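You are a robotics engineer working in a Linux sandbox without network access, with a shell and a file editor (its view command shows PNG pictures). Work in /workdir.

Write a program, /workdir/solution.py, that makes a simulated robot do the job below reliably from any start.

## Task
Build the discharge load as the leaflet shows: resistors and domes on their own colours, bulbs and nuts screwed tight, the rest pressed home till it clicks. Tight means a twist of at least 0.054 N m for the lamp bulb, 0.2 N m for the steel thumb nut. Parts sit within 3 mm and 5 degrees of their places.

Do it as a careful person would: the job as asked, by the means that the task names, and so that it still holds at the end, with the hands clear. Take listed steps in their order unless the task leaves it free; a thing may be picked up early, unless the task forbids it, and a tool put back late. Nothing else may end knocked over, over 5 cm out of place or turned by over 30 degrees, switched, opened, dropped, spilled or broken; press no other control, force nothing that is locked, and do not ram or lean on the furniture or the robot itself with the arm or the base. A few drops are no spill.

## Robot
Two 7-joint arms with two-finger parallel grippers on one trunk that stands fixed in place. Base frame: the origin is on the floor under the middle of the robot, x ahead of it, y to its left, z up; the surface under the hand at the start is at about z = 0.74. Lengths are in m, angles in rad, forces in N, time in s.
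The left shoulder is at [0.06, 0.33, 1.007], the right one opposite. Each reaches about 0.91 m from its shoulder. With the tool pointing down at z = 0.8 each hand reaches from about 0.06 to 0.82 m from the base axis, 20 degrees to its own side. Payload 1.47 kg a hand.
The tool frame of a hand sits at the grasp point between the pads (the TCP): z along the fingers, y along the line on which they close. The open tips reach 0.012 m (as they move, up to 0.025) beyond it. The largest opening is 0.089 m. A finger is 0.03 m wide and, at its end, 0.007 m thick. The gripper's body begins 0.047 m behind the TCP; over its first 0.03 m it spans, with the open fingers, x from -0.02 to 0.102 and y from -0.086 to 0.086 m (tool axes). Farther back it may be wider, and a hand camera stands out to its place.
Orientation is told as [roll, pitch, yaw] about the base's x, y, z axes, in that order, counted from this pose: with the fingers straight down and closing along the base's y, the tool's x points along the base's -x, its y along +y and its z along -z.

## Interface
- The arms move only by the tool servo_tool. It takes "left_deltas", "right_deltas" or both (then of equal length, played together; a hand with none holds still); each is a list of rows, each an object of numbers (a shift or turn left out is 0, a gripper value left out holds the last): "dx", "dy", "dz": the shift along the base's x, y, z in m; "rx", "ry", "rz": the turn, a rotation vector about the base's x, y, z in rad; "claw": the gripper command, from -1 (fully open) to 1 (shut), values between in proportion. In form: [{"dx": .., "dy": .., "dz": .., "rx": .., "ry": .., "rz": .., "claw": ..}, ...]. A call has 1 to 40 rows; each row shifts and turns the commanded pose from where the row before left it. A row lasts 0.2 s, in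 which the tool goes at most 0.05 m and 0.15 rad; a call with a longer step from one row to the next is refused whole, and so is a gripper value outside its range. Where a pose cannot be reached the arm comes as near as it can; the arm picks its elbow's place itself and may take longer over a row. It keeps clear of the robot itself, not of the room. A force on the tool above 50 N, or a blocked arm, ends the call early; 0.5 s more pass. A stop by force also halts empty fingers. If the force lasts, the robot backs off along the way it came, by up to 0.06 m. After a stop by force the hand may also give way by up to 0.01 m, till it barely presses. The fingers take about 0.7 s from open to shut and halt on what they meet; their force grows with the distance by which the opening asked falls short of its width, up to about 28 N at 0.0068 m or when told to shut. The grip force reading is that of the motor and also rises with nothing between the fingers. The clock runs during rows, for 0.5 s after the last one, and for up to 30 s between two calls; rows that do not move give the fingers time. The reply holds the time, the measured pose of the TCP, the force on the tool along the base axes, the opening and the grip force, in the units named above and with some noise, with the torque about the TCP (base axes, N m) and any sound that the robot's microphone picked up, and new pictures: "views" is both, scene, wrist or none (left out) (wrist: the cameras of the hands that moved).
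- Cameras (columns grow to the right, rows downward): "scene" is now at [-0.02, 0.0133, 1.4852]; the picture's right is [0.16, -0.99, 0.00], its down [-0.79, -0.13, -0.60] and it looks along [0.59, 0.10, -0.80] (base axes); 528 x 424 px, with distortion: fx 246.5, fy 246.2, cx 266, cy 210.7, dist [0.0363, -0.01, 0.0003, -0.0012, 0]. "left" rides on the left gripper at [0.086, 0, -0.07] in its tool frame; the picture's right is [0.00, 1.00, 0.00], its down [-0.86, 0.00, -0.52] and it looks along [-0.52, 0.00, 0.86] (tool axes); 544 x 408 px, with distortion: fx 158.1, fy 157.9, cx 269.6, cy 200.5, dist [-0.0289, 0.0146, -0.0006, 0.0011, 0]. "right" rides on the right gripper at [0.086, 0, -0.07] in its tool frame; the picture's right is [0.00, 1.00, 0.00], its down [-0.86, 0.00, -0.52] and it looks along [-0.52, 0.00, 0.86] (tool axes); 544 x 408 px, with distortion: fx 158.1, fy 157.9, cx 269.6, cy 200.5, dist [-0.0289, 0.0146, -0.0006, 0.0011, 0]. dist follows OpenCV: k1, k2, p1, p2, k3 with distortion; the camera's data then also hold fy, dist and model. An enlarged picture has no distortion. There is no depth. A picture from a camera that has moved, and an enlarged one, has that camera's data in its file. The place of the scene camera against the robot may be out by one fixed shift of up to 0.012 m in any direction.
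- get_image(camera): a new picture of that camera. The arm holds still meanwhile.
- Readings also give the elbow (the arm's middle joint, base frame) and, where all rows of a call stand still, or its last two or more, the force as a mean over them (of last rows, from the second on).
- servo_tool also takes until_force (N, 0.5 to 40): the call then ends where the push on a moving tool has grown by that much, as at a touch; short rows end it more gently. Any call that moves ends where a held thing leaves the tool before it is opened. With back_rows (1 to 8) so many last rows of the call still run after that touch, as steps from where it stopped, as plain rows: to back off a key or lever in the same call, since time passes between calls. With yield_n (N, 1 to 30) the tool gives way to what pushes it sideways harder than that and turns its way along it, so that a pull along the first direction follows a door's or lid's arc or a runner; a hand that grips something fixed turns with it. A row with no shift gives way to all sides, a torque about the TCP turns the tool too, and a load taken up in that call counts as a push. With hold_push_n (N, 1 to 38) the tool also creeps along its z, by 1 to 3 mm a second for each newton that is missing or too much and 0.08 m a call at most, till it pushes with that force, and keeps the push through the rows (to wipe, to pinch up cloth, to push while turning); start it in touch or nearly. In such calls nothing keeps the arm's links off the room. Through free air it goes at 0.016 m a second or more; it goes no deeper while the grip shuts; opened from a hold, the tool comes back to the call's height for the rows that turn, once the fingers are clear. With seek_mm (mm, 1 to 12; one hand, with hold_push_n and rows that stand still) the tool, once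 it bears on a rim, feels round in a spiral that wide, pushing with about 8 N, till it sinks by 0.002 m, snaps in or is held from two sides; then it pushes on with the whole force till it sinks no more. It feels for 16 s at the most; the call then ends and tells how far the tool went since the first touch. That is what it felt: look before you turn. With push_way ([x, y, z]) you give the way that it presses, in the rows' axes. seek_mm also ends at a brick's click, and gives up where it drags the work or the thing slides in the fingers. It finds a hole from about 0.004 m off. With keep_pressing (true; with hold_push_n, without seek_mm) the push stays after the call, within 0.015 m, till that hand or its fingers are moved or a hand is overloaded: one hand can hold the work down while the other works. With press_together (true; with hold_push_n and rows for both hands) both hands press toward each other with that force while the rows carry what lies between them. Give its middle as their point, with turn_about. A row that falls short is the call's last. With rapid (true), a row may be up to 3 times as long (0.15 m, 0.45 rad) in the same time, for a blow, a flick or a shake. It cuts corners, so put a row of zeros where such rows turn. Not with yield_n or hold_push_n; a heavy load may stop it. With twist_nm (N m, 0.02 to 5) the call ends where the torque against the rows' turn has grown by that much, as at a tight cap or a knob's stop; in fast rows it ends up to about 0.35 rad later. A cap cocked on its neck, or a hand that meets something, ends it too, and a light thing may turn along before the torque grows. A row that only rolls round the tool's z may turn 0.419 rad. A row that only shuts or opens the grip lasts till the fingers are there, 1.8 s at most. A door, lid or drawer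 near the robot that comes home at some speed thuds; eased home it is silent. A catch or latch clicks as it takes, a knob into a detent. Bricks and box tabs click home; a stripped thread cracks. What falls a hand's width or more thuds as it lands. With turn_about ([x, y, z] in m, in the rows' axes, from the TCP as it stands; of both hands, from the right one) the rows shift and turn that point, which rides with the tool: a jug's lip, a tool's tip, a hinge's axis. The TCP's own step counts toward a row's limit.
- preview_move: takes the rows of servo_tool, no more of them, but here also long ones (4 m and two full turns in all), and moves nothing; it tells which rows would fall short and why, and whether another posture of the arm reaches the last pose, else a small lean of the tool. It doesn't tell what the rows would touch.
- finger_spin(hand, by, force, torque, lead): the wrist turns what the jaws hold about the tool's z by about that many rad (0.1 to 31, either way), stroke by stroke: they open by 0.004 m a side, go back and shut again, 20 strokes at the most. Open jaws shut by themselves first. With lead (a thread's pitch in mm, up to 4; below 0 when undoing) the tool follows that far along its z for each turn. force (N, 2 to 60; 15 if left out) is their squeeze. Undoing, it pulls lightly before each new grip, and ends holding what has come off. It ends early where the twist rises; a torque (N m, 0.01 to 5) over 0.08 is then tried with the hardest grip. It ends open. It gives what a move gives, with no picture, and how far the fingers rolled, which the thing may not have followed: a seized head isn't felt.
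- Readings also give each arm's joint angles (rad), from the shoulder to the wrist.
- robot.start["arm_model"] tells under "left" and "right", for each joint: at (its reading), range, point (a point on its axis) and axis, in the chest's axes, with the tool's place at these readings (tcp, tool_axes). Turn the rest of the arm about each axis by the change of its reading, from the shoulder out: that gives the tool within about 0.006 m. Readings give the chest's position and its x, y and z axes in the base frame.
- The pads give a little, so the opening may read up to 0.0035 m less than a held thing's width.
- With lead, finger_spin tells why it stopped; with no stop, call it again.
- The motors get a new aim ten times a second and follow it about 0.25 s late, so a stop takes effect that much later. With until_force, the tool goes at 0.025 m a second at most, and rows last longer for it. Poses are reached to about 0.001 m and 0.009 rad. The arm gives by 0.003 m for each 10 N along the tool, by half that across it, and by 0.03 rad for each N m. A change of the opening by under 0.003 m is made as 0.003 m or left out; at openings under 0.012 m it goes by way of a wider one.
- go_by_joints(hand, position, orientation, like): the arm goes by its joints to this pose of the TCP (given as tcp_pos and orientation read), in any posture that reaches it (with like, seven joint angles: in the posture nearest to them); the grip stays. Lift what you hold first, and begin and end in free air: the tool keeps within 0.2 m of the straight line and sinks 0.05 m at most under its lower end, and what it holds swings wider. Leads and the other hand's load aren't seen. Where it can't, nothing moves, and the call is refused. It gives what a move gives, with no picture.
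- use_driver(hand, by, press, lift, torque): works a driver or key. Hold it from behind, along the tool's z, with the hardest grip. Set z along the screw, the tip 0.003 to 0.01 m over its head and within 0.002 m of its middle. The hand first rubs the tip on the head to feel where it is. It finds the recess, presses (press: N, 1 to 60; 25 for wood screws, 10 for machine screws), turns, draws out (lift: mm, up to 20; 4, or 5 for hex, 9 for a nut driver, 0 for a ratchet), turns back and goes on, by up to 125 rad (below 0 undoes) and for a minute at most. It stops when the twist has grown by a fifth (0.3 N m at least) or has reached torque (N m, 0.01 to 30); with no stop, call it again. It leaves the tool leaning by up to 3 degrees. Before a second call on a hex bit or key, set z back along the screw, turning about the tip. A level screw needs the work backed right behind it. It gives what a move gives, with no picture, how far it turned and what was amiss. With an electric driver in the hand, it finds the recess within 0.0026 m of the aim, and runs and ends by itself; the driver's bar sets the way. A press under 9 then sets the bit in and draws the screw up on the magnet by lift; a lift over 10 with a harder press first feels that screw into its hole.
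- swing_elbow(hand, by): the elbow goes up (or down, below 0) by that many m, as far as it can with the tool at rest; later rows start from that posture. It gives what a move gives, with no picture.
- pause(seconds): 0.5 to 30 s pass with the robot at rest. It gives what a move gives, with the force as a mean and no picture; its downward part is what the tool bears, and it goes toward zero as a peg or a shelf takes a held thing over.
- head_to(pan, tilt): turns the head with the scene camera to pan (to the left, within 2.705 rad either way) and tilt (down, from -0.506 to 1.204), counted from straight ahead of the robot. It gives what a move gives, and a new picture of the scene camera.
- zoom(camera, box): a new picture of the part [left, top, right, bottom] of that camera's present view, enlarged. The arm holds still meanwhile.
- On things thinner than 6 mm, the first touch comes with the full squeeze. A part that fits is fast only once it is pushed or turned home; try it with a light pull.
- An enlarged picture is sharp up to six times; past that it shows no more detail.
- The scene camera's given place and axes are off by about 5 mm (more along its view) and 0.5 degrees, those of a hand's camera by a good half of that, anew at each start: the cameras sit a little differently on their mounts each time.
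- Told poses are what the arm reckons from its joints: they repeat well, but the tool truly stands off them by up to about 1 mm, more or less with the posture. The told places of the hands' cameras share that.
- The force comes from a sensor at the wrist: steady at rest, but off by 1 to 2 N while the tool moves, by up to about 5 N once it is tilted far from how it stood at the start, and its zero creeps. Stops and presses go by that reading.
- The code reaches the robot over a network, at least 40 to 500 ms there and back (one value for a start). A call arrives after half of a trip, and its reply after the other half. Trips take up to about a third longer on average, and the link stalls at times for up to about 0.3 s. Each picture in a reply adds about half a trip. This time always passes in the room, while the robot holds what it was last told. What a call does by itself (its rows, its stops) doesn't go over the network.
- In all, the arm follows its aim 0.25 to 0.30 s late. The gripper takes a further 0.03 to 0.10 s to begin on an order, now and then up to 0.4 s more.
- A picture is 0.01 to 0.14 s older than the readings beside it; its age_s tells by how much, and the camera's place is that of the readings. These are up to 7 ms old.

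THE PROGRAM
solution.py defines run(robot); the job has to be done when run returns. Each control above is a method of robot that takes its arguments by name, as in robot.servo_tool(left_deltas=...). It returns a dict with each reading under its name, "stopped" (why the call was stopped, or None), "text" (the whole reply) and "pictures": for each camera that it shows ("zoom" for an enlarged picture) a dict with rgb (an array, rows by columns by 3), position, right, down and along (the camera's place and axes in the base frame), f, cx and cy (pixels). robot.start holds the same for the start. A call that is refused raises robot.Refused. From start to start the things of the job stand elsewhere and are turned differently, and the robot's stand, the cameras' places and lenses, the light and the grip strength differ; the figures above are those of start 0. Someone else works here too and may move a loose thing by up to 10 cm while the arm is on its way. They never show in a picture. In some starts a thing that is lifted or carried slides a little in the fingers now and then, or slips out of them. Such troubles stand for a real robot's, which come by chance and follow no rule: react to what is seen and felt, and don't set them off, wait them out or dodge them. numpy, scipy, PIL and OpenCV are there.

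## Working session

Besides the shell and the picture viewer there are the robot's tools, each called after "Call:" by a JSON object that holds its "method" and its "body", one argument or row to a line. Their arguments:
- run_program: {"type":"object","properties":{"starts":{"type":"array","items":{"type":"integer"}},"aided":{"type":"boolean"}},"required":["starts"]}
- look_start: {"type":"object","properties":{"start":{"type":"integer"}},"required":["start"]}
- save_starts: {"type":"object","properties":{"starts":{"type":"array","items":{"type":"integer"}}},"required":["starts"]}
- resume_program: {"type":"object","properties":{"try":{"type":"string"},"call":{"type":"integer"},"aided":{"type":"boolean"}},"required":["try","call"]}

Start 0 reads:
time_s: 0.0
left_tcp_pos: [0.3957, 0.2397, 1.0682]
left_orientation: [0.0, 0.0, 0.0]
left_ft_force: [0.0, 0.0, 0.0]
left_torque: [0.0, 0.0, 0.0]
left_width: 0.0888
left_grip_force: 0.1
left_joint angles: [1.335, -0.696, -0.756, 2.152, -0.457, 1.539, -2.417]
left_elbow: [0.0581, 0.4928, 1.256]
right_tcp_pos: [0.378, -0.1034, 1.102]
right_orientation: [0.0, 0.0, 0.0]
right_ft_force: [0.0, 0.0, 0.0]
right_torque: [0.0, 0.0, 0.0]
right_width: 0.0888
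right_grip_force: 0.0
right_joint angles: [0.923, -0.302, -0.251, 1.951, -0.075, 1.484, -2.452]
right_elbow: [0.0469, -0.3691, 1.302]
chest position: [0.0001, 0.0001, 1.007]
chest axes: [[1.0, -0.0002, 0.0], [0.0002, 1.0, 0.0], [0.0, 0.0, 1.0]]
head pan, tilt: [0.161, 0.932]
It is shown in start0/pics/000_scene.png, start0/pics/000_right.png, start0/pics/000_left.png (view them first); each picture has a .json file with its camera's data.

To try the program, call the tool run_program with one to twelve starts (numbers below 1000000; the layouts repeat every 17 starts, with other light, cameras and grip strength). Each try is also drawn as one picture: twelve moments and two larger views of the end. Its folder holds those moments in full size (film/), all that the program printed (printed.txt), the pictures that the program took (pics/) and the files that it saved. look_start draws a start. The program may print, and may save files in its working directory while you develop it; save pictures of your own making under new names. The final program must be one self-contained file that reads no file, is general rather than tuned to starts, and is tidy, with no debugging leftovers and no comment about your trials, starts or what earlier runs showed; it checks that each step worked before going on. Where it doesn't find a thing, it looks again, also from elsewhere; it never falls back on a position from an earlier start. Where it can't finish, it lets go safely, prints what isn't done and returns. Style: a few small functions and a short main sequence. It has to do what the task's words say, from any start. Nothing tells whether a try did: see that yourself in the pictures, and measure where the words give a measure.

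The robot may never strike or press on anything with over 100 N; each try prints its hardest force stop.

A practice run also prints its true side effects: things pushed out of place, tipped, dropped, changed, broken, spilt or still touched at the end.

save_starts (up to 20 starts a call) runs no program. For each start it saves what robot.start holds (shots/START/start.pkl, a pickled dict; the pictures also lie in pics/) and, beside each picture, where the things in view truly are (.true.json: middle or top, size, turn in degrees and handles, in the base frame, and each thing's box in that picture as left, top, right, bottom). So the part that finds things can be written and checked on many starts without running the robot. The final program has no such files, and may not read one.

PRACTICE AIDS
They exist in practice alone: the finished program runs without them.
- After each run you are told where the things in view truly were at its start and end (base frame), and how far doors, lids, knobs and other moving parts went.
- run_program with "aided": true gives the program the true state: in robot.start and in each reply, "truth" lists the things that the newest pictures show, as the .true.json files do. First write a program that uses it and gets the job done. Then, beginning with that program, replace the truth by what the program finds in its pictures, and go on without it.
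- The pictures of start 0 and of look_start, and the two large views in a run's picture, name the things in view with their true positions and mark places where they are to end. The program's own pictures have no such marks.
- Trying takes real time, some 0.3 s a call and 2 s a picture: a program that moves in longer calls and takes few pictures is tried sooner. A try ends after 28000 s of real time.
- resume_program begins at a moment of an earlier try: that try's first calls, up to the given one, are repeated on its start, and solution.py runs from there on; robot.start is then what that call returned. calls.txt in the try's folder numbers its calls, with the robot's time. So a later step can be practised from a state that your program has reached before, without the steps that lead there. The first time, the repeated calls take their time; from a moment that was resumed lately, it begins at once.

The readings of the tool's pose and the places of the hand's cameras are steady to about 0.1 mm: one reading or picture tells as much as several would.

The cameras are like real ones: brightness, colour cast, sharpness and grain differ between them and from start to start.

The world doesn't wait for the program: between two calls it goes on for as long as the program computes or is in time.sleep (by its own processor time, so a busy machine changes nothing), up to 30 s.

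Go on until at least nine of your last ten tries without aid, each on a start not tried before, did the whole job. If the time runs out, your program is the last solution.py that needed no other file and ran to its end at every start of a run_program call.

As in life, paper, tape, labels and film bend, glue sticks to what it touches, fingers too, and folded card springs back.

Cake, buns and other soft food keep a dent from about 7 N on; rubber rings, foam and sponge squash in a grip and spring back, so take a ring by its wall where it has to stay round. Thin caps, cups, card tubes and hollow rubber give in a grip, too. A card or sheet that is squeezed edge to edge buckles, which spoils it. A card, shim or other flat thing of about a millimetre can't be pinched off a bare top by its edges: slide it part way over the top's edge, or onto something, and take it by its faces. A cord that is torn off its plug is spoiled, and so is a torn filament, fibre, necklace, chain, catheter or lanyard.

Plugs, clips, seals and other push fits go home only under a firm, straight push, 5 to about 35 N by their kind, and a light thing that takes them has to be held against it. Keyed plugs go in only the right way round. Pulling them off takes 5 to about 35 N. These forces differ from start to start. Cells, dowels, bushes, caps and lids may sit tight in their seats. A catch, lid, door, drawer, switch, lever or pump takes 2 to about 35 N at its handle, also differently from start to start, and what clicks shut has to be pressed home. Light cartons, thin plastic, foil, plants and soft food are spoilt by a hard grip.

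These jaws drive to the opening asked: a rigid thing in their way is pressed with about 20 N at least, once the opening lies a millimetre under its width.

```bash
cd /workdir; ls -laR . | head -50; cat start0/pics/*.json; nproc; free -g; python -c "import cv2, numpy, scipy; print(cv2.__version__, numpy.__version__, scipy.__version__)"
```

```text
.:
total 16
drwxr-xr-x  4 agent agent 4096 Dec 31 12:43 .
drwxr-xr-x 22 root  root  4096 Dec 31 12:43 ..
drwxr-xr-x  2 agent agent 4096 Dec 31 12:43 pics
drwxr-xr-x  3 agent agent 4096 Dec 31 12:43 start0

./pics:
total 8
drwxr-xr-x 2 agent agent 4096 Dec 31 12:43 .
drwxr-xr-x 4 agent agent 4096 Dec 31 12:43 ..

./start0:
total 12
drwxr-xr-x 3 agent agent 4096 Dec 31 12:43 .
drwxr-xr-x 4 agent agent 4096 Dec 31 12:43 ..
drwxr-xr-x 2 agent agent 4096 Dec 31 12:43 pics

./start0/pics:
total 940
drwxr-xr-x 2 agent agent   4096 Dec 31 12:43 .
drwxr-xr-x 3 agent agent   4096 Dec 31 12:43 ..
-rw-r--r-- 1 agent agent    276 Jan  1  1970 000_left.json
-rw-r--r-- 1 agent agent 318417 Jan  1  1970 000_left.png
-rw-r--r-- 1 agent agent    276 Jan  1  1970 000_right.json
-rw-r--r-- 1 agent agent 304209 Jan  1  1970 000_right.png
-rw-r--r-- 1 agent agent    272 Jan  1  1970 000_scene.json
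-rw-r--r-- 1 agent agent 314023 Jan  1  1970 000_scene.png
{"position": [0.3103, 0.2402, 1.1382], "right": [0.0005, 1.0, -0.0005], "down": [0.8561, -0.0001, 0.5169], "along": [0.5169, -0.0006, -0.8561], "f": 158.1, "cx": 269.6, "cy": 200.5, "fy": 157.9, "dist": [-0.0289, 0.0146, -0.0006, 0.0011, 0], "model": "radial", "age_s": 0.046}{"position": [0.2919, -0.1026, 1.1729], "right": [0.0001, 1.0, -0.0006], "down": [0.8562, 0.0002, 0.5167], "along": [0.5167, -0.0005, -0.8562], "f": 158.1, "cx": 269.6, "cy": 200.5, "fy": 157.9, "dist": [-0.0289, 0.0146, -0.0006, 0.0011, 0], "model": "radial", "age_s": 0.043}{"position": [-0.02, 0.0133, 1.4852], "right": [0.1592, -0.9872, 0.0], "down": [-0.7923, -0.1278, -0.5966], "along": [0.589, 0.095, -0.8026], "f": 246.5, "cx": 266.0, "cy": 210.7, "fy": 246.2, "dist": [0.0363, -0.01, 0.0003, -0.0012, 0], "model": "radial", "age_s": 0.044}2
               total        used        free      shared  buff/cache   available
Mem:               3           0           3           0           0           3
Swap:              0           0           0
4.12.0 2.3.5 1.16.1
```

View /workdir/start0/pics/000_scene.png

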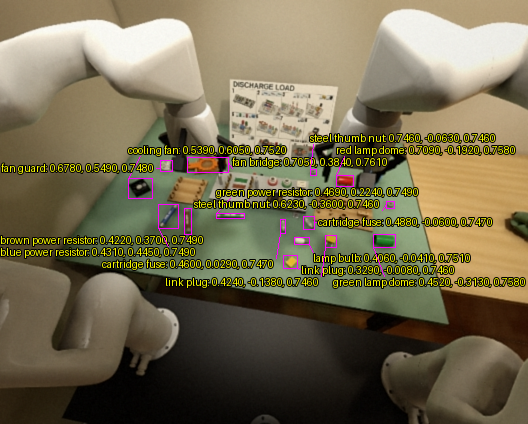

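View /workdir/start0/pics/000_right.png

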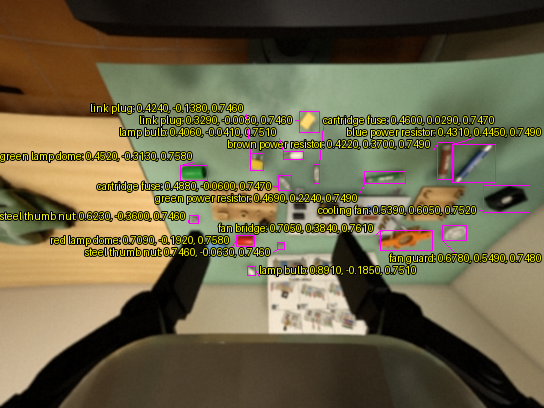

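View /workdir/start0/pics/000_left.png

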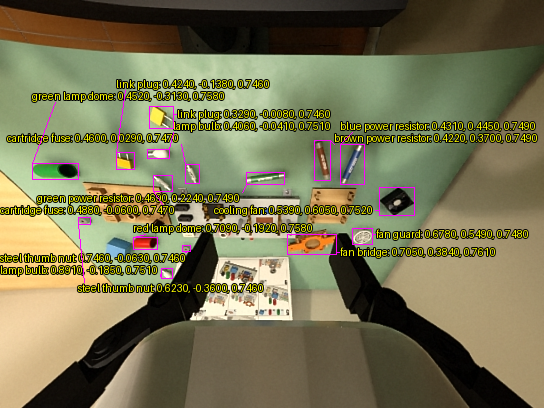

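Call:
{"method": "save_starts", "body": {
  "starts": [0,1,2,3,4,5,6,7,8,9,10,11,12,13,14,15,16]
}}

```text
shots/0: start.pkl, pics/000_scene.true.json, pics/000_right.true.json, pics/000_left.true.json
shots/1: start.pkl, pics/000_scene.true.json, pics/000_right.true.json, pics/000_left.true.json
shots/2: start.pkl, pics/000_scene.true.json, pics/000_right.true.json, pics/000_left.true.json
shots/3: start.pkl, pics/000_scene.true.json, pics/000_right.true.json, pics/000_left.true.json
shots/4: start.pkl, pics/000_scene.true.json, pics/000_right.true.json, pics/000_left.true.json
shots/5: start.pkl, pics/000_scene.true.json, pics/000_right.true.json, pics/000_left.true.json
shots/6: start.pkl, pics/000_scene.true.json, pics/000_right.true.json, pics/000_left.true.json
shots/7: start.pkl, pics/000_scene.true.json, pics/000_right.true.json, pics/000_left.true.json
shots/8: start.pkl, pics/000_scene.true.json, pics/000_right.true.json, pics/000_left.true.json
shots/9: start.pkl, pics/000_scene.true.json, pics/000_right.true.json, pics/000_left.true.json
shots/10: start.pkl, pics/000_scene.true.json, pics/000_right.true.json, pics/000_left.true.json
shots/11: start.pkl, pics/000_scene.true.json, pics/000_right.true.json, pics/000_left.true.json
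shots/12: start.pkl, pics/000_scene.true.json, pics/000_right.true.json, pics/000_left.true.json
shots/13: start.pkl, pics/000_scene.true.json, pics/000_right.true.json, pics/000_left.true.json
shots/14: start.pkl, pics/000_scene.true.json, pics/000_right.true.json, pics/000_left.true.json
shots/15: start.pkl, pics/000_scene.true.json, pics/000_right.true.json, pics/000_left.true.json
shots/16: start.pkl, pics/000_scene.true.json, pics/000_right.true.json, pics/000_left.true.json
```

Call:
{"method": "look_start", "body": {
  "start": 1
}}

```text
time_s: 0.0
left_tcp_pos: [0.3783, 0.1019, 1.0891]
left_orientation: [0.0, 0.0, 0.0]
left_ft_force: [0.0, 0.0, 0.0]
left_torque: [0.0, 0.0, 0.0]
left_width: 0.0889
left_grip_force: 0.0
left_joint angles: [0.887, -0.3, -0.222, 1.99, -0.065, 1.445, -2.457]
left_elbow: [0.0452, 0.3671, 1.302]
right_tcp_pos: [0.3506, -0.1751, 1.1204]
right_orientation: [0.0, -0.002, 0.0]
right_ft_force: [0.0, 0.0, 0.0]
right_torque: [0.0, 0.0, 0.0]
right_width: 0.0889
right_grip_force: 0.1
right_joint angles: [1.114, -0.552, -0.431, 2.051, -0.222, 1.599, -2.407]
right_elbow: [0.03, -0.441, 1.2822]
chest position: [-0.0, -0.0002, 1.0069]
chest axes: [[1.0, 0.0, 0.0], [0.0, 1.0, 0.0], [0.0, 0.0, 1.0]]
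head pan, tilt: [0.01, 0.92]
pictures: runs/002_start1/pics/000_scene.png, runs/002_start1/pics/000_right.png, runs/002_start1/pics/000_left.png
```

```bash
cd /workdir; ls shots/0 shots/0/pics; cat shots/0/pics/000_scene.true.json; echo; python -c "
import pickle
d=pickle.load(open('shots/0/start.pkl','rb'))
for k,v in d.items():
    if k=='pictures':
        for c,p in v.items(): print(c,{a:(b if a!='rgb' else b.shape) for a,b in p.items()})
    else: print(k,v)
"
```

```text
shots/0:
pics
start.pkl

shots/0/pics:
000_left.json
000_left.png
000_left.true.json
000_right.json
000_right.png
000_right.true.json
000_scene.json
000_scene.png
000_scene.true.json
{"time_s": 0.0, "things": [{"name": "fan bridge", "centre": [0.705, 0.384, 0.761], "size": [0.168, 0.068, 0.011], "yaw": -73.0, "tilt": 0, "foot_top_z": [0.756, 0.767], "box": [187, 157, 228, 172]}, {"name": "green power resistor", "centre": [0.469, 0.224, 0.749], "size": [0.1, 0.018, 0.018], "yaw": 99.0, "tilt": 0, "foot_top_z": [0.74, 0.758], "box": [216, 213, 244, 218]}, {"name": "brown power resistor", "centre": [0.422, 0.37, 0.749], "size": [0.1, 0.018, 0.018], "yaw": 23.0, "tilt": 0, "foot_top_z": [0.74, 0.758], "box": [184, 208, 191, 234]}, {"name": "blue power resistor", "centre": [0.431, 0.445, 0.749], "size": [0.1, 0.018, 0.018], "yaw": 170.0, "tilt": 0, "foot_top_z": [0.74, 0.758], "box": [158, 204, 178, 228]}, {"name": "cooling fan", "centre": [0.539, 0.605, 0.752], "size": [0.06, 0.06, 0.025], "yaw": -41.0, "tilt": 0, "foot_top_z": [0.74, 0.765], "box": [128, 178, 152, 198]}, {"name": "fan guard", "centre": [0.678, 0.549, 0.748], "size": [0.059, 0.059, 0.016], "yaw": 71.0, "tilt": 0, "foot_top_z": [0.74, 0.756], "box": [160, 160, 172, 171]}, {"name": "cartridge fuse", "centre": [0.46, 0.029, 0.747], "size":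 [0.051, 0.014, 0.014], "yaw": -170.0, "tilt": 0, "foot_top_z": [0.74, 0.754], "box": [280, 219, 285, 233]}, {"name": "lamp bulb", "centre": [0.406, -0.041, 0.751], "size": [0.022, 0.022, 0.052], "yaw": -87.0, "tilt": 90, "foot_top_z": [0.74, 0.762], "box": [294, 237, 309, 244]}, {"name": "red lamp dome", "centre": [0.709, -0.192, 0.758], "size": [0.037, 0.037, 0.058], "yaw": -90.0, "tilt": 90, "foot_top_z": [0.74, 0.777], "box": [336, 175, 353, 186]}, {"name": "link plug", "centre": [0.329, -0.008, 0.746], "size": [0.032, 0.013, 0.04], "yaw": -34.0, "tilt": 90, "foot_top_z": [0.74, 0.753], "box": [283, 255, 297, 268]}, {"name": "steel thumb nut", "centre": [0.746, -0.063, 0.746], "size": [0.025, 0.025, 0.013], "yaw": -144.0, "tilt": 0, "foot_top_z": [0.74, 0.753], "box": [310, 169, 316, 175]}, {"name": "cartridge fuse", "centre": [0.488, -0.06, 0.747], "size": [0.051, 0.014, 0.014], "yaw": 38.0, "tilt": 0, "foot_top_z": [0.74, 0.754], "box": [303, 216, 314, 229]}, {"name": "lamp bulb", "centre": [0.891, -0.185, 0.751], "size": [0.022, 0.022, 0.052], "yaw": -157.0, "tilt": 90, "foot_top_z": [0.74, 0.762]}, {"name": "green lamp dome", "centre": [0.452, -0.313, 0.758], "size": [0.037, 0.037, 0.058], "yaw": -88.0, "tilt": 90, "foot_top_z": [0.74, 0.777], "box": [373, 234, 395, 247]}, {"name": "link plug", "centre": [0.424, -0.138, 0.746], "size": [0.032, 0.013, 0.04], "yaw": 75.0, "tilt": 90, "foot_top_z": [0.74, 0.753], "box": [325, 235, 336, 247]}, {"name": "steel thumb nut", "centre": [0.623, -0.36, 0.746], "size": [0.025, 0.025, 0.013], "yaw": -1.0, "tilt": 0, "foot_top_z": [0.74, 0.753], "box": [386, 201, 394, 208]}]}
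stopped None
text time_s: 0.0
left_tcp_pos: [0.3957, 0.2397, 1.0682]
left_orientation: [0.0, 0.0, 0.0]
left_ft_force: [0.0, 0.0, 0.0]
left_torque: [0.0, 0.0, 0.0]
left_width: 0.0888
left_grip_force: 0.1
left_joint angles: [1.335, -0.696, -0.756, 2.152, -0.457, 1.539, -2.417]
left_elbow: [0.0581, 0.4928, 1.256]
right_tcp_pos: [0.378, -0.1034, 1.102]
right_orientation: [0.0, 0.0, 0.0]
right_ft_force: [0.0, 0.0, 0.0]
right_torque: [0.0, 0.0, 0.0]
right_width: 0.0888
right_grip_force: 0.0
right_joint angles: [0.923, -0.302, -0.251, 1.951, -0.075, 1.484, -2.452]
right_elbow: [0.0469, -0.3691, 1.302]
chest position: [0.0001, 0.0001, 1.007]
chest axes: [[1.0, -0.0002, 0.0], [0.0002, 1.0, 0.0], [0.0, 0.0, 1.0]]
head pan, tilt: [0.161, 0.932]
time_s 0.0
left_tcp_pos [0.3957, 0.2397, 1.0682]
left_orientation [0.0, 0.0, 0.0]
left_ft_force [0.0, 0.0, 0.0]
left_torque [0.0, 0.0, 0.0]
left_width 0.0888
left_grip_force 0.1
left_joint angles [1.335, -0.696, -0.756, 2.152, -0.457, 1.539, -2.417]
left_elbow [0.0581, 0.4928, 1.256]
right_tcp_pos [0.378, -0.1034, 1.102]
right_orientation [0.0, 0.0, 0.0]
right_ft_force [0.0, 0.0, 0.0]
right_torque [0.0, 0.0, 0.0]
right_width 0.0888
right_grip_force 0.0
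right_joint angles [0.923, -0.302, -0.251, 1.951, -0.075, 1.484, -2.452]
right_elbow [0.0469, -0.3691, 1.302]
chest position [0.0001, 0.0001, 1.007]
chest axes [[1.0, -0.0002, 0.0], [0.0002, 1.0, 0.0], [0.0, 0.0, 1.0]]
head pan, tilt [0.161, 0.932]
scene {'position': array([-0.02  ,  0.0133,  1.4852]), 'right': array([ 0.1592, -0.9872,  0.    ]), 'down': array([-0.7923, -0.1278, -0.5966]), 'along': array([ 0.589 ,  0.095 , -0.8026]), 'f': 246.5, 'cx': 266.0, 'cy': 210.7, 'fy': 246.2, 'dist': array([ 0.0363, -0.01  ,  0.0003, -0.0012,  0.    ]), 'model': 'radial', 'age_s': 0.044, 'rgb': (424, 528, 3)}
right {'position': array([ 0.2919, -0.1026,  1.1729]), 'right': array([ 1.e-04,  1.e+00, -6.e-04]), 'down': array([8.562e-01, 2.000e-04, 5.167e-01]), 'along': array([ 5.167e-01, -5.000e-04, -8.562e-01]), 'f': 158.1, 'cx': 269.6, 'cy': 200.5, 'fy': 157.9, 'dist': array([-0.0289,  0.0146, -0.0006,  0.0011,  0.    ]), 'model': 'radial', 'age_s': 0.043, 'rgb': (408, 544, 3)}
left {'position': array([0.3103, 0.2402, 1.1382]), 'right': array([ 5.e-04,  1.e+00, -5.e-04]), 'down': array([ 8.561e-01, -1.000e-04,  5.169e-01]), 'along': array([ 5.169e-01, -6.000e-04, -8.561e-01]), 'f': 158.1, 'cx': 269.6, 'cy': 200.5, 'fy': 157.9, 'dist': array([-0.0289,  0.0146, -0.0006,  0.0011,  0.    ]), 'model': 'radial', 'age_s': 0.046, 'rgb': (408, 544, 3)}
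arm_model {'left': {'at': [1.33518, -0.69691, -0.75643, 2.15269, -0.45675, 1.53921, -2.41746], 'range': [[-3.05433, 3.05433], [-2.02458, 2.05949], [-3.05433, 3.05433], [-0.05236, 3.15905], [-3.05433, 3.05433], [-1.65806, 3.10669], [-3.05433, 3.05433]], 'point': [[0.06, 0.33, 0.0], [0.06, 0.33, 0.0], [0.0161, 0.5129, 0.2247], [0.058, 0.4928, 0.2492], [0.3387, 0.2902, 0.308], [0.3387, 0.2902, 0.308], [0.3956, 0.2398, 0.211]], 'axis': [[0.0, 0.0, -1.0], [0.9724, 0.2334, 0.0], [0.1498, -0.6242, -0.7668], [0.5843, 0.6815, -0.4406], [-0.7487, 0.6622, 0.0313], [0.6625, 0.749, 0.0003], [-0.0004, 0.0, 1.0]], 'slides': [False, False, False, False, False, False, False], 'tcp': [0.3957, 0.2398, 0.0612], 'tool_axes': [[-1.0, 0.0001, -0.0004], [0.0001, 1.0, 0.0], [0.0004, 0.0, -1.0]]}, 'right': {'at': [0.92398, -0.30142, -0.25115, 1.95145, -0.07453, 1.48301, -2.45149], 'range': [[-3.05433, 3.05433], [-2.02458, 2.05949], [-3.05433, 3.05433], [-0.05236, 3.15905], [-3.05433, 3.05433], [-1.65806, 3.10669], [-3.05433, 3.05433]], 'point': [[0.06, -0.33, 0.0], [0.06, -0.33, 0.0], [0.0076, -0.3994, 0.2798], [0.0473, -0.3685, 0.2949], [0.3193, -0.1514, 0.3418], [0.3193, -0.1514, 0.3418], [0.3779, -0.103, 0.2448]], 'axis': [[0.0, 0.0, 1.0], [-0.798, 0.6027, 0.0], [-0.1789, -0.2369, 0.9549], [-0.6299, 0.7732, 0.0738], [0.7682, 0.6342, -0.0879], [-0.6367, 0.7711, -0.0003], [0.0001, -0.0003, -1.0]], 'slides': [False, False, False, False, False, False, False], 'tcp': [0.3779, -0.1031, 0.095], 'tool_axes': [[-1.0, -0.0001, -0.0001], [-0.0001, 1.0, -0.0003], [0.0001, -0.0003, -1.0]]}}
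```

View /workdir/runs/002_start1/pics/000_scene.png

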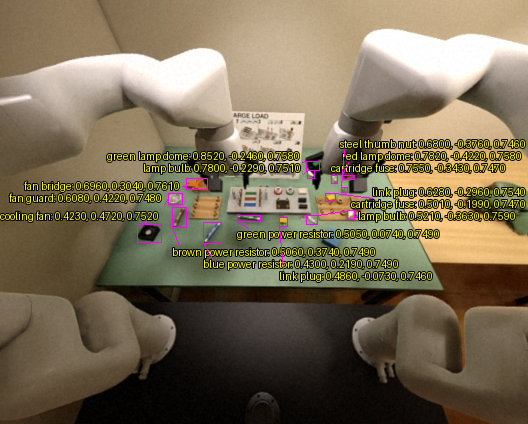

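```bash
cd /workdir; cat > solution.py <<'E'
import numpy as np
def run(robot):
    s=robot.start
    n=10
    L=(np.array([0.3,0.55,1.15])-s['left_tcp_pos'])/n
    R=(np.array([0.3,-0.55,1.15])-s['right_tcp_pos'])/n
    r=robot.servo_tool(left_deltas=[dict(dx=L[0],dy=L[1],dz=L[2])]*n,right_deltas=[dict(dx=R[0],dy=R[1],dz=R[2])]*n,views='scene')
    print(r['text'])
    print(r.keys())
    for b in ([222,72,322,160],[226,76,276,116],[268,76,318,116],[226,110,276,150],[268,110,318,150],[210,150,320,238],[120,140,230,228],[300,150,410,238],[250,200,360,288]):
        r=robot.zoom(camera='scene',box=b)
        print({a:(b if a!='rgb' else b.shape) for a,b in r['pictures']['zoom'].items()})
    print(r['text'])
    print(r.get('truth'))
E
python - <<'E'
import json,glob
for s in range(17):
    seen={}
    for c in ('scene','left','right'):
        for t in json.load(open(f'/workdir/shots/{s}/pics/000_{c}.true.json'))['things']:
            seen[(t['name'],tuple(t['centre']))]=t
    if s<4:
      print('start',s,len(seen))
      for k,t in sorted(seen.items()): print('  ',t['name'],t['centre'],t['size'],t['yaw'],t['tilt'],t['foot_top_z'])
E
```

```text
start 0 16
   blue power resistor [0.431, 0.445, 0.749] [0.1, 0.018, 0.018] 170.0 0 [0.74, 0.758]
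   brown power resistor [0.422, 0.37, 0.749] [0.1, 0.018, 0.018] 23.0 0 [0.74, 0.758]
   cartridge fuse [0.46, 0.029, 0.747] [0.051, 0.014, 0.014] -170.0 0 [0.74, 0.754]
   cartridge fuse [0.488, -0.06, 0.747] [0.051, 0.014, 0.014] 38.0 0 [0.74, 0.754]
   cooling fan [0.539, 0.605, 0.752] [0.06, 0.06, 0.025] -41.0 0 [0.74, 0.765]
   fan bridge [0.705, 0.384, 0.761] [0.168, 0.068, 0.011] -73.0 0 [0.756, 0.767]
   fan guard [0.678, 0.549, 0.748] [0.059, 0.059, 0.016] 71.0 0 [0.74, 0.756]
   green lamp dome [0.452, -0.313, 0.758] [0.037, 0.037, 0.058] -88.0 90 [0.74, 0.777]
   green power resistor [0.469, 0.224, 0.749] [0.1, 0.018, 0.018] 99.0 0 [0.74, 0.758]
   lamp bulb [0.406, -0.041, 0.751] [0.022, 0.022, 0.052] -87.0 90 [0.74, 0.762]
   lamp bulb [0.891, -0.185, 0.751] [0.022, 0.022, 0.052] -157.0 90 [0.74, 0.762]
   link plug [0.329, -0.008, 0.746] [0.032, 0.013, 0.04] -34.0 90 [0.74, 0.753]
   link plug [0.424, -0.138, 0.746] [0.032, 0.013, 0.04] 75.0 90 [0.74, 0.753]
   red lamp dome [0.709, -0.192, 0.758] [0.037, 0.037, 0.058] -90.0 90 [0.74, 0.777]
   steel thumb nut [0.623, -0.36, 0.746] [0.025, 0.025, 0.013] -1.0 0 [0.74, 0.753]
   steel thumb nut [0.746, -0.063, 0.746] [0.025, 0.025, 0.013] -144.0 0 [0.74, 0.753]
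start 1 16
   blue power resistor [0.43, 0.219, 0.749] [0.1, 0.018, 0.018] -26.0 0 [0.74, 0.758]
   brown power resistor [0.506, 0.374, 0.749] [0.1, 0.018, 0.018] 171.0 0 [0.74, 0.758]
   cartridge fuse [0.501, -0.199, 0.747] [0.051, 0.014, 0.014] 38.0 0 [0.74, 0.754]
   cartridge fuse [0.755, -0.343, 0.747] [0.051, 0.014, 0.014] -171.0 0 [0.74, 0.754]
   cooling fan [0.423, 0.472, 0.752] [0.06, 0.06, 0.025] 80.0 0 [0.74, 0.765]
   fan bridge [0.696, 0.304, 0.761] [0.168, 0.068, 0.011] -90.0 0 [0.756, 0.767]
   fan guard [0.608, 0.422, 0.748] [0.059, 0.059, 0.016] -179.0 0 [0.74, 0.756]
   green lamp dome [0.852, -0.246, 0.758] [0.037, 0.037, 0.058] -51.0 90 [0.74, 0.777]
   green power resistor [0.505, 0.074, 0.749] [0.1, 0.018, 0.018] -98.0 0 [0.74, 0.758]
   lamp bulb [0.521, -0.363, 0.759] [0.022, 0.022, 0.052] 149.0 90 [0.748, 0.77]
   lamp bulb [0.78, -0.229, 0.751] [0.022, 0.022, 0.052] -143.0 90 [0.74, 0.762]
   link plug [0.486, -0.073, 0.746] [0.032, 0.013, 0.04] 83.0 90 [0.74, 0.753]
   link plug [0.628, -0.296, 0.754] [0.032, 0.013, 0.04] -70.0 90 [0.748, 0.761]
   red lamp dome [0.782, -0.422, 0.758] [0.037, 0.037, 0.058] -63.0 90 [0.74, 0.777]
   steel thumb nut [0.68, -0.376, 0.746] [0.025, 0.025, 0.013] 130.0 0 [0.74, 0.753]
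   steel thumb nut [0.696, -0.058, 0.746] [0.025, 0.025, 0.013] -140.0 0 [0.74, 0.753]
start 2 16
   blue power resistor [0.465, 0.419, 0.749] [0.1, 0.018, 0.018] -6.0 0 [0.74, 0.758]
   brown power resistor [0.421, 0.065, 0.749] [0.1, 0.018, 0.018] -156.0 0 [0.74, 0.758]
   cartridge fuse [0.436, -0.216, 0.747] [0.051, 0.014, 0.014] 148.0 0 [0.74, 0.754]
   cartridge fuse [0.662, -0.352, 0.747] [0.051, 0.014, 0.014] -53.0 11 [0.739, 0.755]
   cooling fan [0.477, 0.339, 0.752] [0.06, 0.06, 0.025] 1.0 0 [0.74, 0.765]
   fan bridge [0.687, 0.253, 0.761] [0.168, 0.068, 0.011] -87.0 0 [0.756, 0.767]
   fan guard [0.614, 0.406, 0.748] [0.059, 0.059, 0.016] 46.0 0 [0.74, 0.756]
   green lamp dome [0.808, -0.444, 0.758] [0.037, 0.037, 0.058] -58.0 90 [0.74, 0.777]
   green power resistor [0.396, 0.148, 0.753] [0.1, 0.018, 0.018] -168.0 13 [0.738, 0.768]
   lamp bulb [0.373, -0.349, 0.751] [0.022, 0.022, 0.052] -156.0 90 [0.74, 0.762]
   lamp bulb [0.9, -0.31, 0.751] [0.022, 0.022, 0.052] -98.0 90 [0.74, 0.762]
   link plug [0.623, -0.266, 0.75] [0.032, 0.013, 0.04] -77.0 87 [0.739, 0.762]
   link plug [0.628, -0.405, 0.754] [0.032, 0.013, 0.04] 119.0 90 [0.748, 0.761]
   red lamp dome [0.719, -0.465, 0.758] [0.037, 0.037, 0.058] -96.0 90 [0.74, 0.777]
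   steel thumb nut [0.726, -0.327, 0.746] [0.025, 0.025, 0.013] 105.0 0 [0.74, 0.753]
   steel thumb nut [0.737, -0.375, 0.746] [0.025, 0.025, 0.013] -169.0 0 [0.74, 0.753]
start 3 16
   blue power resistor [0.434, 0.173, 0.749] [0.1, 0.018, 0.018] 61.0 0 [0.74, 0.758]
   brown power resistor [0.445, 0.425, 0.749] [0.1, 0.018, 0.018] 110.0 0 [0.74, 0.758]
   cartridge fuse [0.504, -0.185, 0.749] [0.051, 0.014, 0.014] -140.0 35 [0.737, 0.76]
   cartridge fuse [0.838, -0.33, 0.747] [0.051, 0.014, 0.014] -105.0 0 [0.74, 0.754]
   cooling fan [0.543, 0.406, 0.752] [0.06, 0.06, 0.025] 169.0 0 [0.74, 0.765]
   fan bridge [0.68, 0.262, 0.761] [0.168, 0.068, 0.011] -85.0 0 [0.756, 0.767]
   fan guard [0.76, 0.435, 0.748] [0.059, 0.059, 0.016] -56.0 0 [0.74, 0.756]
   green lamp dome [0.766, -0.333, 0.758] [0.037, 0.037, 0.058] 3.0 90 [0.74, 0.777]
   green power resistor [0.548, 0.212, 0.749] [0.1, 0.018, 0.018] 178.0 0 [0.74, 0.758]
   lamp bulb [0.705, -0.067, 0.751] [0.022, 0.022, 0.052] 0.0 90 [0.74, 0.762]
   lamp bulb [0.727, -0.123, 0.751] [0.022, 0.022, 0.052] 171.0 90 [0.74, 0.762]
   link plug [0.452, -0.468, 0.746] [0.032, 0.013, 0.04] -107.0 90 [0.74, 0.753]
   link plug [0.51, -0.315, 0.754] [0.032, 0.013, 0.04] -122.0 90 [0.748, 0.761]
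   red lamp dome [0.73, -0.473, 0.758] [0.037, 0.037, 0.058] 67.0 90 [0.74, 0.777]
   steel thumb nut [0.451, -0.071, 0.746] [0.025, 0.025, 0.013] 121.0 0 [0.74, 0.753]
   steel thumb nut [0.706, -0.258, 0.746] [0.025, 0.025, 0.013] 95.0 0 [0.74, 0.753]
```

Call:
{"method": "run_program", "body": {
  "starts": [0],
  "aided": true
}}

```text
start 0: the program ran to its end; ended at 6 s after 10 calls; force stops 0; side effects: none; picture: runs/003_start0/film.png
truly, at the start (base frame, m): fan bridge middle [0.705, 0.384, 0.761], turned -73.0 degrees; green power resistor middle [0.469, 0.224, 0.749], turned 99.0 degrees; brown power resistor middle [0.422, 0.37, 0.749], turned 23.0 degrees; blue power resistor middle [0.431, 0.445, 0.749], turned 170.0 degrees; cooling fan middle [0.539, 0.605, 0.752], turned -41.0 degrees; fan guard middle [0.678, 0.549, 0.748], turned 71.0 degrees; cartridge fuse middle [0.46, 0.029, 0.747], turned -170.0 degrees; lamp bulb middle [0.406, -0.041, 0.751], turned -87.0 degrees; red lamp dome middle [0.709, -0.192, 0.758], turned -90.0 degrees; link plug middle [0.329, -0.008, 0.746], turned -34.0 degrees; steel thumb nut middle [0.746, -0.063, 0.746], turned -144.0 degrees; cartridge fuse middle [0.488, -0.06, 0.747], turned 38.0 degrees; lamp bulb middle [0.891, -0.185, 0.751], turned -157.0 degrees; green lamp dome middle [0.452, -0.313, 0.758], turned -88.0 degrees; link plug middle [0.424, -0.138, 0.746], turned 75.0 degrees; steel thumb nut middle [0.623, -0.36, 0.746], turned -1.0 degrees
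truly, at the end (base frame, m): fan bridge middle [0.705, 0.384, 0.761], turned -73.0 degrees; green power resistor middle [0.469, 0.224, 0.749], turned 99.0 degrees; brown power resistor middle [0.422, 0.37, 0.749], turned 23.0 degrees; blue power resistor middle [0.431, 0.445, 0.749], turned 170.0 degrees; cooling fan middle [0.539, 0.605, 0.752], turned -41.0 degrees; fan guard middle [0.678, 0.549, 0.748], turned 71.0 degrees; cartridge fuse middle [0.46, 0.029, 0.747], turned -170.0 degrees; lamp bulb middle [0.406, -0.041, 0.751], turned -87.0 degrees; red lamp dome middle [0.709, -0.192, 0.758], turned -90.0 degrees; link plug middle [0.329, -0.008, 0.746], turned -34.0 degrees; steel thumb nut middle [0.746, -0.063, 0.746], turned -144.0 degrees; cartridge fuse middle [0.488, -0.06, 0.747], turned 38.0 degrees; lamp bulb middle [0.891, -0.185, 0.751], turned -157.0 degrees; green lamp dome middle [0.452, -0.313, 0.758], turned -88.0 degrees; link plug middle [0.424, -0.138, 0.746], turned 75.0 degrees; steel thumb nut middle [0.623, -0.36, 0.746], turned -1.0 degrees
-0.5966]), 'along': array([ 0.5889,  0.0951, -0.8026]), 'f': 1187.6, 'cx': 76.8, 'cy': 52.4, 'age_s': 0.022, 'rgb': (425, 528, 3)}
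4.82 times; it has an f, cx and cy of its own
[{'name': 'fan bridge', 'centre': [0.705, 0.384, 0.761], 'size': [0.168, 0.068, 0.011], 'yaw': -73.0, 'tilt': 0, 'foot_top_z': [0.756, 0.767]}, {'name': 'green power resistor', 'centre': [0.469, 0.224, 0.749], 'size': [0.1, 0.018, 0.018], 'yaw': 99.0, 'tilt': 0, 'foot_top_z': [0.74, 0.758]}, {'name': 'brown power resistor', 'centre': [0.422, 0.37, 0.749], 'size': [0.1, 0.018, 0.018], 'yaw': 23.0, 'tilt': 0, 'foot_top_z': [0.74, 0.758]}, {'name': 'blue power resistor', 'centre': [0.431, 0.445, 0.749], 'size': [0.1, 0.018, 0.018], 'yaw': 170.0, 'tilt': 0, 'foot_top_z': [0.74, 0.758]}, {'name': 'cooling fan', 'centre': [0.539, 0.605, 0.752], 'size': [0.06, 0.06, 0.025], 'yaw': -41.0, 'tilt': 0, 'foot_top_z': [0.74, 0.765]}, {'name': 'fan guard', 'centre': [0.678, 0.549, 0.748], 'size': [0.059, 0.059, 0.016], 'yaw': 71.0, 'tilt': 0, 'foot_top_z': [0.74, 0.756]}, {'name': 'cartridge fuse', 'centre': [0.46, 0.029, 0.747], 'size': [0.051, 0.014, 0.014], 'yaw': -170.0, 'tilt': 0, 'foot_top_z': [0.74, 0.754]}, {'name': 'lamp bulb', 'centre': [0.406, -0.041, 0.751], 'size': [0.022, 0.022, 0.052], 'yaw': -87.0, 'tilt': 90, 'foot_top_z': [0.74, 0.762]}, {'name': 'red lamp dome', 'centre': [0.709, -0.192, 0.758], 'size': [0.037, 0.037, 0.058], 'yaw': -90.0, 'tilt': 90, 'foot_top_z': [0.74, 0.777]}, {'name': 'link plug', 'centre': [0.329, -0.008, 0.746], 'size': [0.032, 0.013, 0.04], 'yaw': -34.0, 'tilt': 90, 'foot_top_z': [0.74, 0.753]}, {'name': 'steel thumb nut', 'centre': [0.746, -0.063, 0.746], 'size': [0.025, 0.025, 0.013], 'yaw': -144.0, 'tilt': 0, 'foot_top_z': [0.74, 0.753]}, {'name': 'cartridge fuse', 'centre': [0.488, -0.06, 0.747], 'size': [0.051, 0.014, 0.014], 'yaw': 38.0, 'tilt': 0, 'foot_top_z': [0.74, 0.754]}, {'name': 'lamp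 bulb', 'centre': [0.891, -0.185, 0.751], 'size': [0.022, 0.022, 0.052], 'yaw': -157.0, 'tilt': 90, 'foot_top_z': [0.74, 0.762]}, {'name': 'green lamp dome', 'centre': [0.452, -0.313, 0.758], 'size': [0.037, 0.037, 0.058], 'yaw': -88.0, 'tilt': 90, 'foot_top_z': [0.74, 0.777]}, {'name': 'link plug', 'centre': [0.424, -0.138, 0.746], 'size': [0.032, 0.013, 0.04], 'yaw': 75.0, 'tilt': 90, 'foot_top_z': [0.74, 0.753]}, {'name': 'steel thumb nut', 'centre': [0.623, -0.36, 0.746], 'size': [0.025, 0.025, 0.013], 'yaw': -1.0, 'tilt': 0, 'foot_top_z': [0.74, 0.753]}]
```

```bash
cd /workdir; ls -R runs/003_start0; cat runs/003_start0/calls.txt; head -c 2500 runs/003_start0/printed.txt
```

```text
runs/003_start0:
calls.txt
film
film.png
pics
printed.txt
solution.py

runs/003_start0/film:
00_0s.png
01_0s.png
02_0s.png
03_3s.png
04_3s.png
05_3s.png
06_3s.png
07_3s.png
08_3s.png
09_6s.png
10_6s.png
11_6s.png

runs/003_start0/pics:
000_left.json
000_left.png
000_right.json
000_right.png
000_scene.json
000_scene.png
001_scene.json
001_scene.png
002_zoom.json
002_zoom.png
003_zoom.json
003_zoom.png
004_zoom.json
004_zoom.png
005_zoom.json
005_zoom.png
006_zoom.json
006_zoom.png
007_zoom.json
007_zoom.png
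008_zoom.json
008_zoom.png
009_zoom.json
009_zoom.png
010_zoom.json
010_zoom.png
1 3.4 s servo_tool
2 3.7 s zoom
3 3.9 s zoom
4 4.2 s zoom
5 4.4 s zoom
6 4.7 s zoom
7 4.9 s zoom
8 5.2 s zoom
9 5.5 s zoom
10 5.8 s zoom
time_s: 3.4
left_tcp_pos: [0.2992, 0.5496, 1.1501]
left_orientation: [0.0, 0.0, 0.0]
left_ft_force: [-0.1, -0.1, 0.0]
left_torque: [0.01, -0.02, 0.0]
left_width: 0.0888
left_grip_force: 0.0
left_joint angles: [1.107, -1.197, -0.686, 1.854, -0.819, 2.203, -2.889]
left_elbow: [-0.026, 0.575, 1.1521]
right_tcp_pos: [0.3006, -0.5494, 1.1507]
right_orientation: [0.0, 0.0, 0.0]
right_ft_force: [0.5, 0.4, 0.0]
right_torque: [-0.06, 0.08, -0.01]
right_width: 0.0888
right_grip_force: 0.0
right_joint angles: [1.1, -1.185, -0.691, 1.85, -0.813, 2.194, -2.896]
right_elbow: [-0.0261, -0.574, 1.155]
left joints allow a turn about the tool's z of: [0.524, -6.283]
right joints allow a turn about the tool's z of: [6.283, -0.524]
chest position: [0.0001, 0.0001, 1.007]
chest axes: [[1.0, 0.0, 0.0], [0.0, 1.0, 0.0], [0.0, 0.0, 1.0]]
head pan, tilt: [0.161, 0.932]
dict_keys(['stopped', 'text', 'time_s', 'left_tcp_pos', 'left_orientation', 'left_ft_force', 'left_torque', 'left_width', 'left_grip_force', 'left_joint angles', 'left_elbow', 'right_tcp_pos', 'right_orientation', 'right_ft_force', 'right_torque', 'right_width', 'right_grip_force', 'right_joint angles', 'right_elbow', "left joints allow a turn about the tool's z of", "right joints allow a turn about the tool's z of", 'chest position', 'chest axes', 'head pan, tilt', 'truth', 'pictures'])
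{'position': array([-0.02  ,  0.0133,  1.4852]), 'right': array([ 0.1594, -0.9872,  0.    ]), 'down': array([-0.7923, -0.1279, -0.5966]), 'along': array([ 0.5889,  0.0951, -0.8026]), 'f': 1205.1, 'cx': 234.4, 'cy': 672.3, 'age_s': 0.042, 'rgb': (425, 528, 3)}
{'position': array([-0.02  ,  0.0133,  1.4852]), 'right': array([ 0.1594, -0.9872,  0.    ]), 'down': array([-0.7923, -0.1279, -0.5966]), 'along': array([ 0.5889,  0.0951, -0.8026]), 'f': 2621.4, 'cx': 421.8, 'cy': 1424.1, 'age_s': 0.027, 'rgb': (425, 528, 3)}
{'position': array([-0.02  ,  0.0133,  1.4852]), 'right': array([ 0.1594, -0.9872,  0.    ]), 'down': array([-0.7923, -0.1279, -0.5966]), 'along': array([ 0.5889,  0.0951, -0.8026]), 'f': 2617.2, 'cx': -21.3, 'cy': 1422.2, 'age_s': 0.044, 'rgb': (425, 528, 3)}
{'position': array([-0.02  ,  0.0133,  1.4852]), 'right': array([ 0.1594, -0.9872,  0.    ]), 'down': array([-0.7923, -0.1279, -0.5966]), 'along': array([ 0.5889,  0.0951, -0.8026]), 'f': 2613.0, 'cx': 422.1, 'cy': 1064.9, 'age_s': 0.039, 'rgb': (425, 528, 3)}
{'position': array([-0.02  ,  0.0133,  1.4852]), 'right': array([ 0.1594, -0.9872,  0.    ]), 'down': array
```

View /workdir/runs/003_start0/film.png

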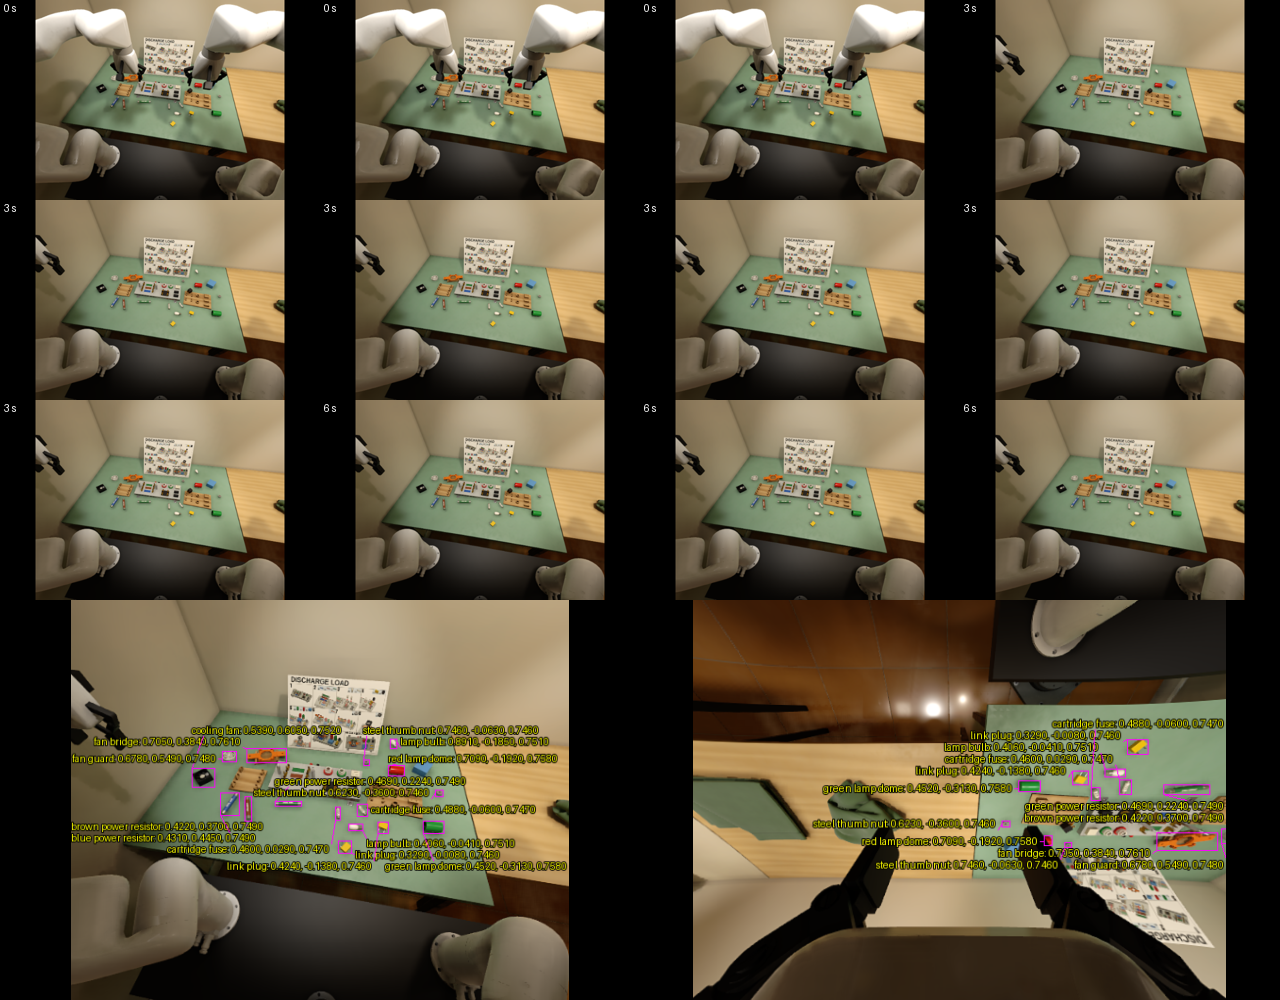

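```bash
cd /workdir; mkdir -p tmp tools; cat > tools/mont.py <<'E'
import sys, cv2, numpy as np
def mont(files, out, cols=2, scale=1.0):
    ims=[cv2.imread(f) if isinstance(f,str) else f for f in files]
    ims=[cv2.resize(i,None,fx=scale,fy=scale,interpolation=cv2.INTER_CUBIC if scale>1 else cv2.INTER_AREA) for i in ims]
    h=max(i.shape[0] for i in ims); w=max(i.shape[1] for i in ims)
    rows=(len(ims)+cols-1)//cols
    M=np.zeros((rows*h,cols*w,3),np.uint8)
    for k,i in enumerate(ims):
        M[(k//cols)*h:(k//cols)*h+i.shape[0],(k%cols)*w:(k%cols)*w+i.shape[1]]=i
    cv2.imwrite(out,M)
if __name__=='__main__':
    mont(sys.argv[4:],sys.argv[1],int(sys.argv[2]),float(sys.argv[3]))
E
P=runs/003_start0/pics; python tools/mont.py tmp/a.png 2 1.3 $P/00[3-6]_zoom.png;  python tools/mont.py tmp/b.png 2 1.4 $P/00[7-9]_zoom.png $P/010_zoom.png
```

```text
(no output)
```

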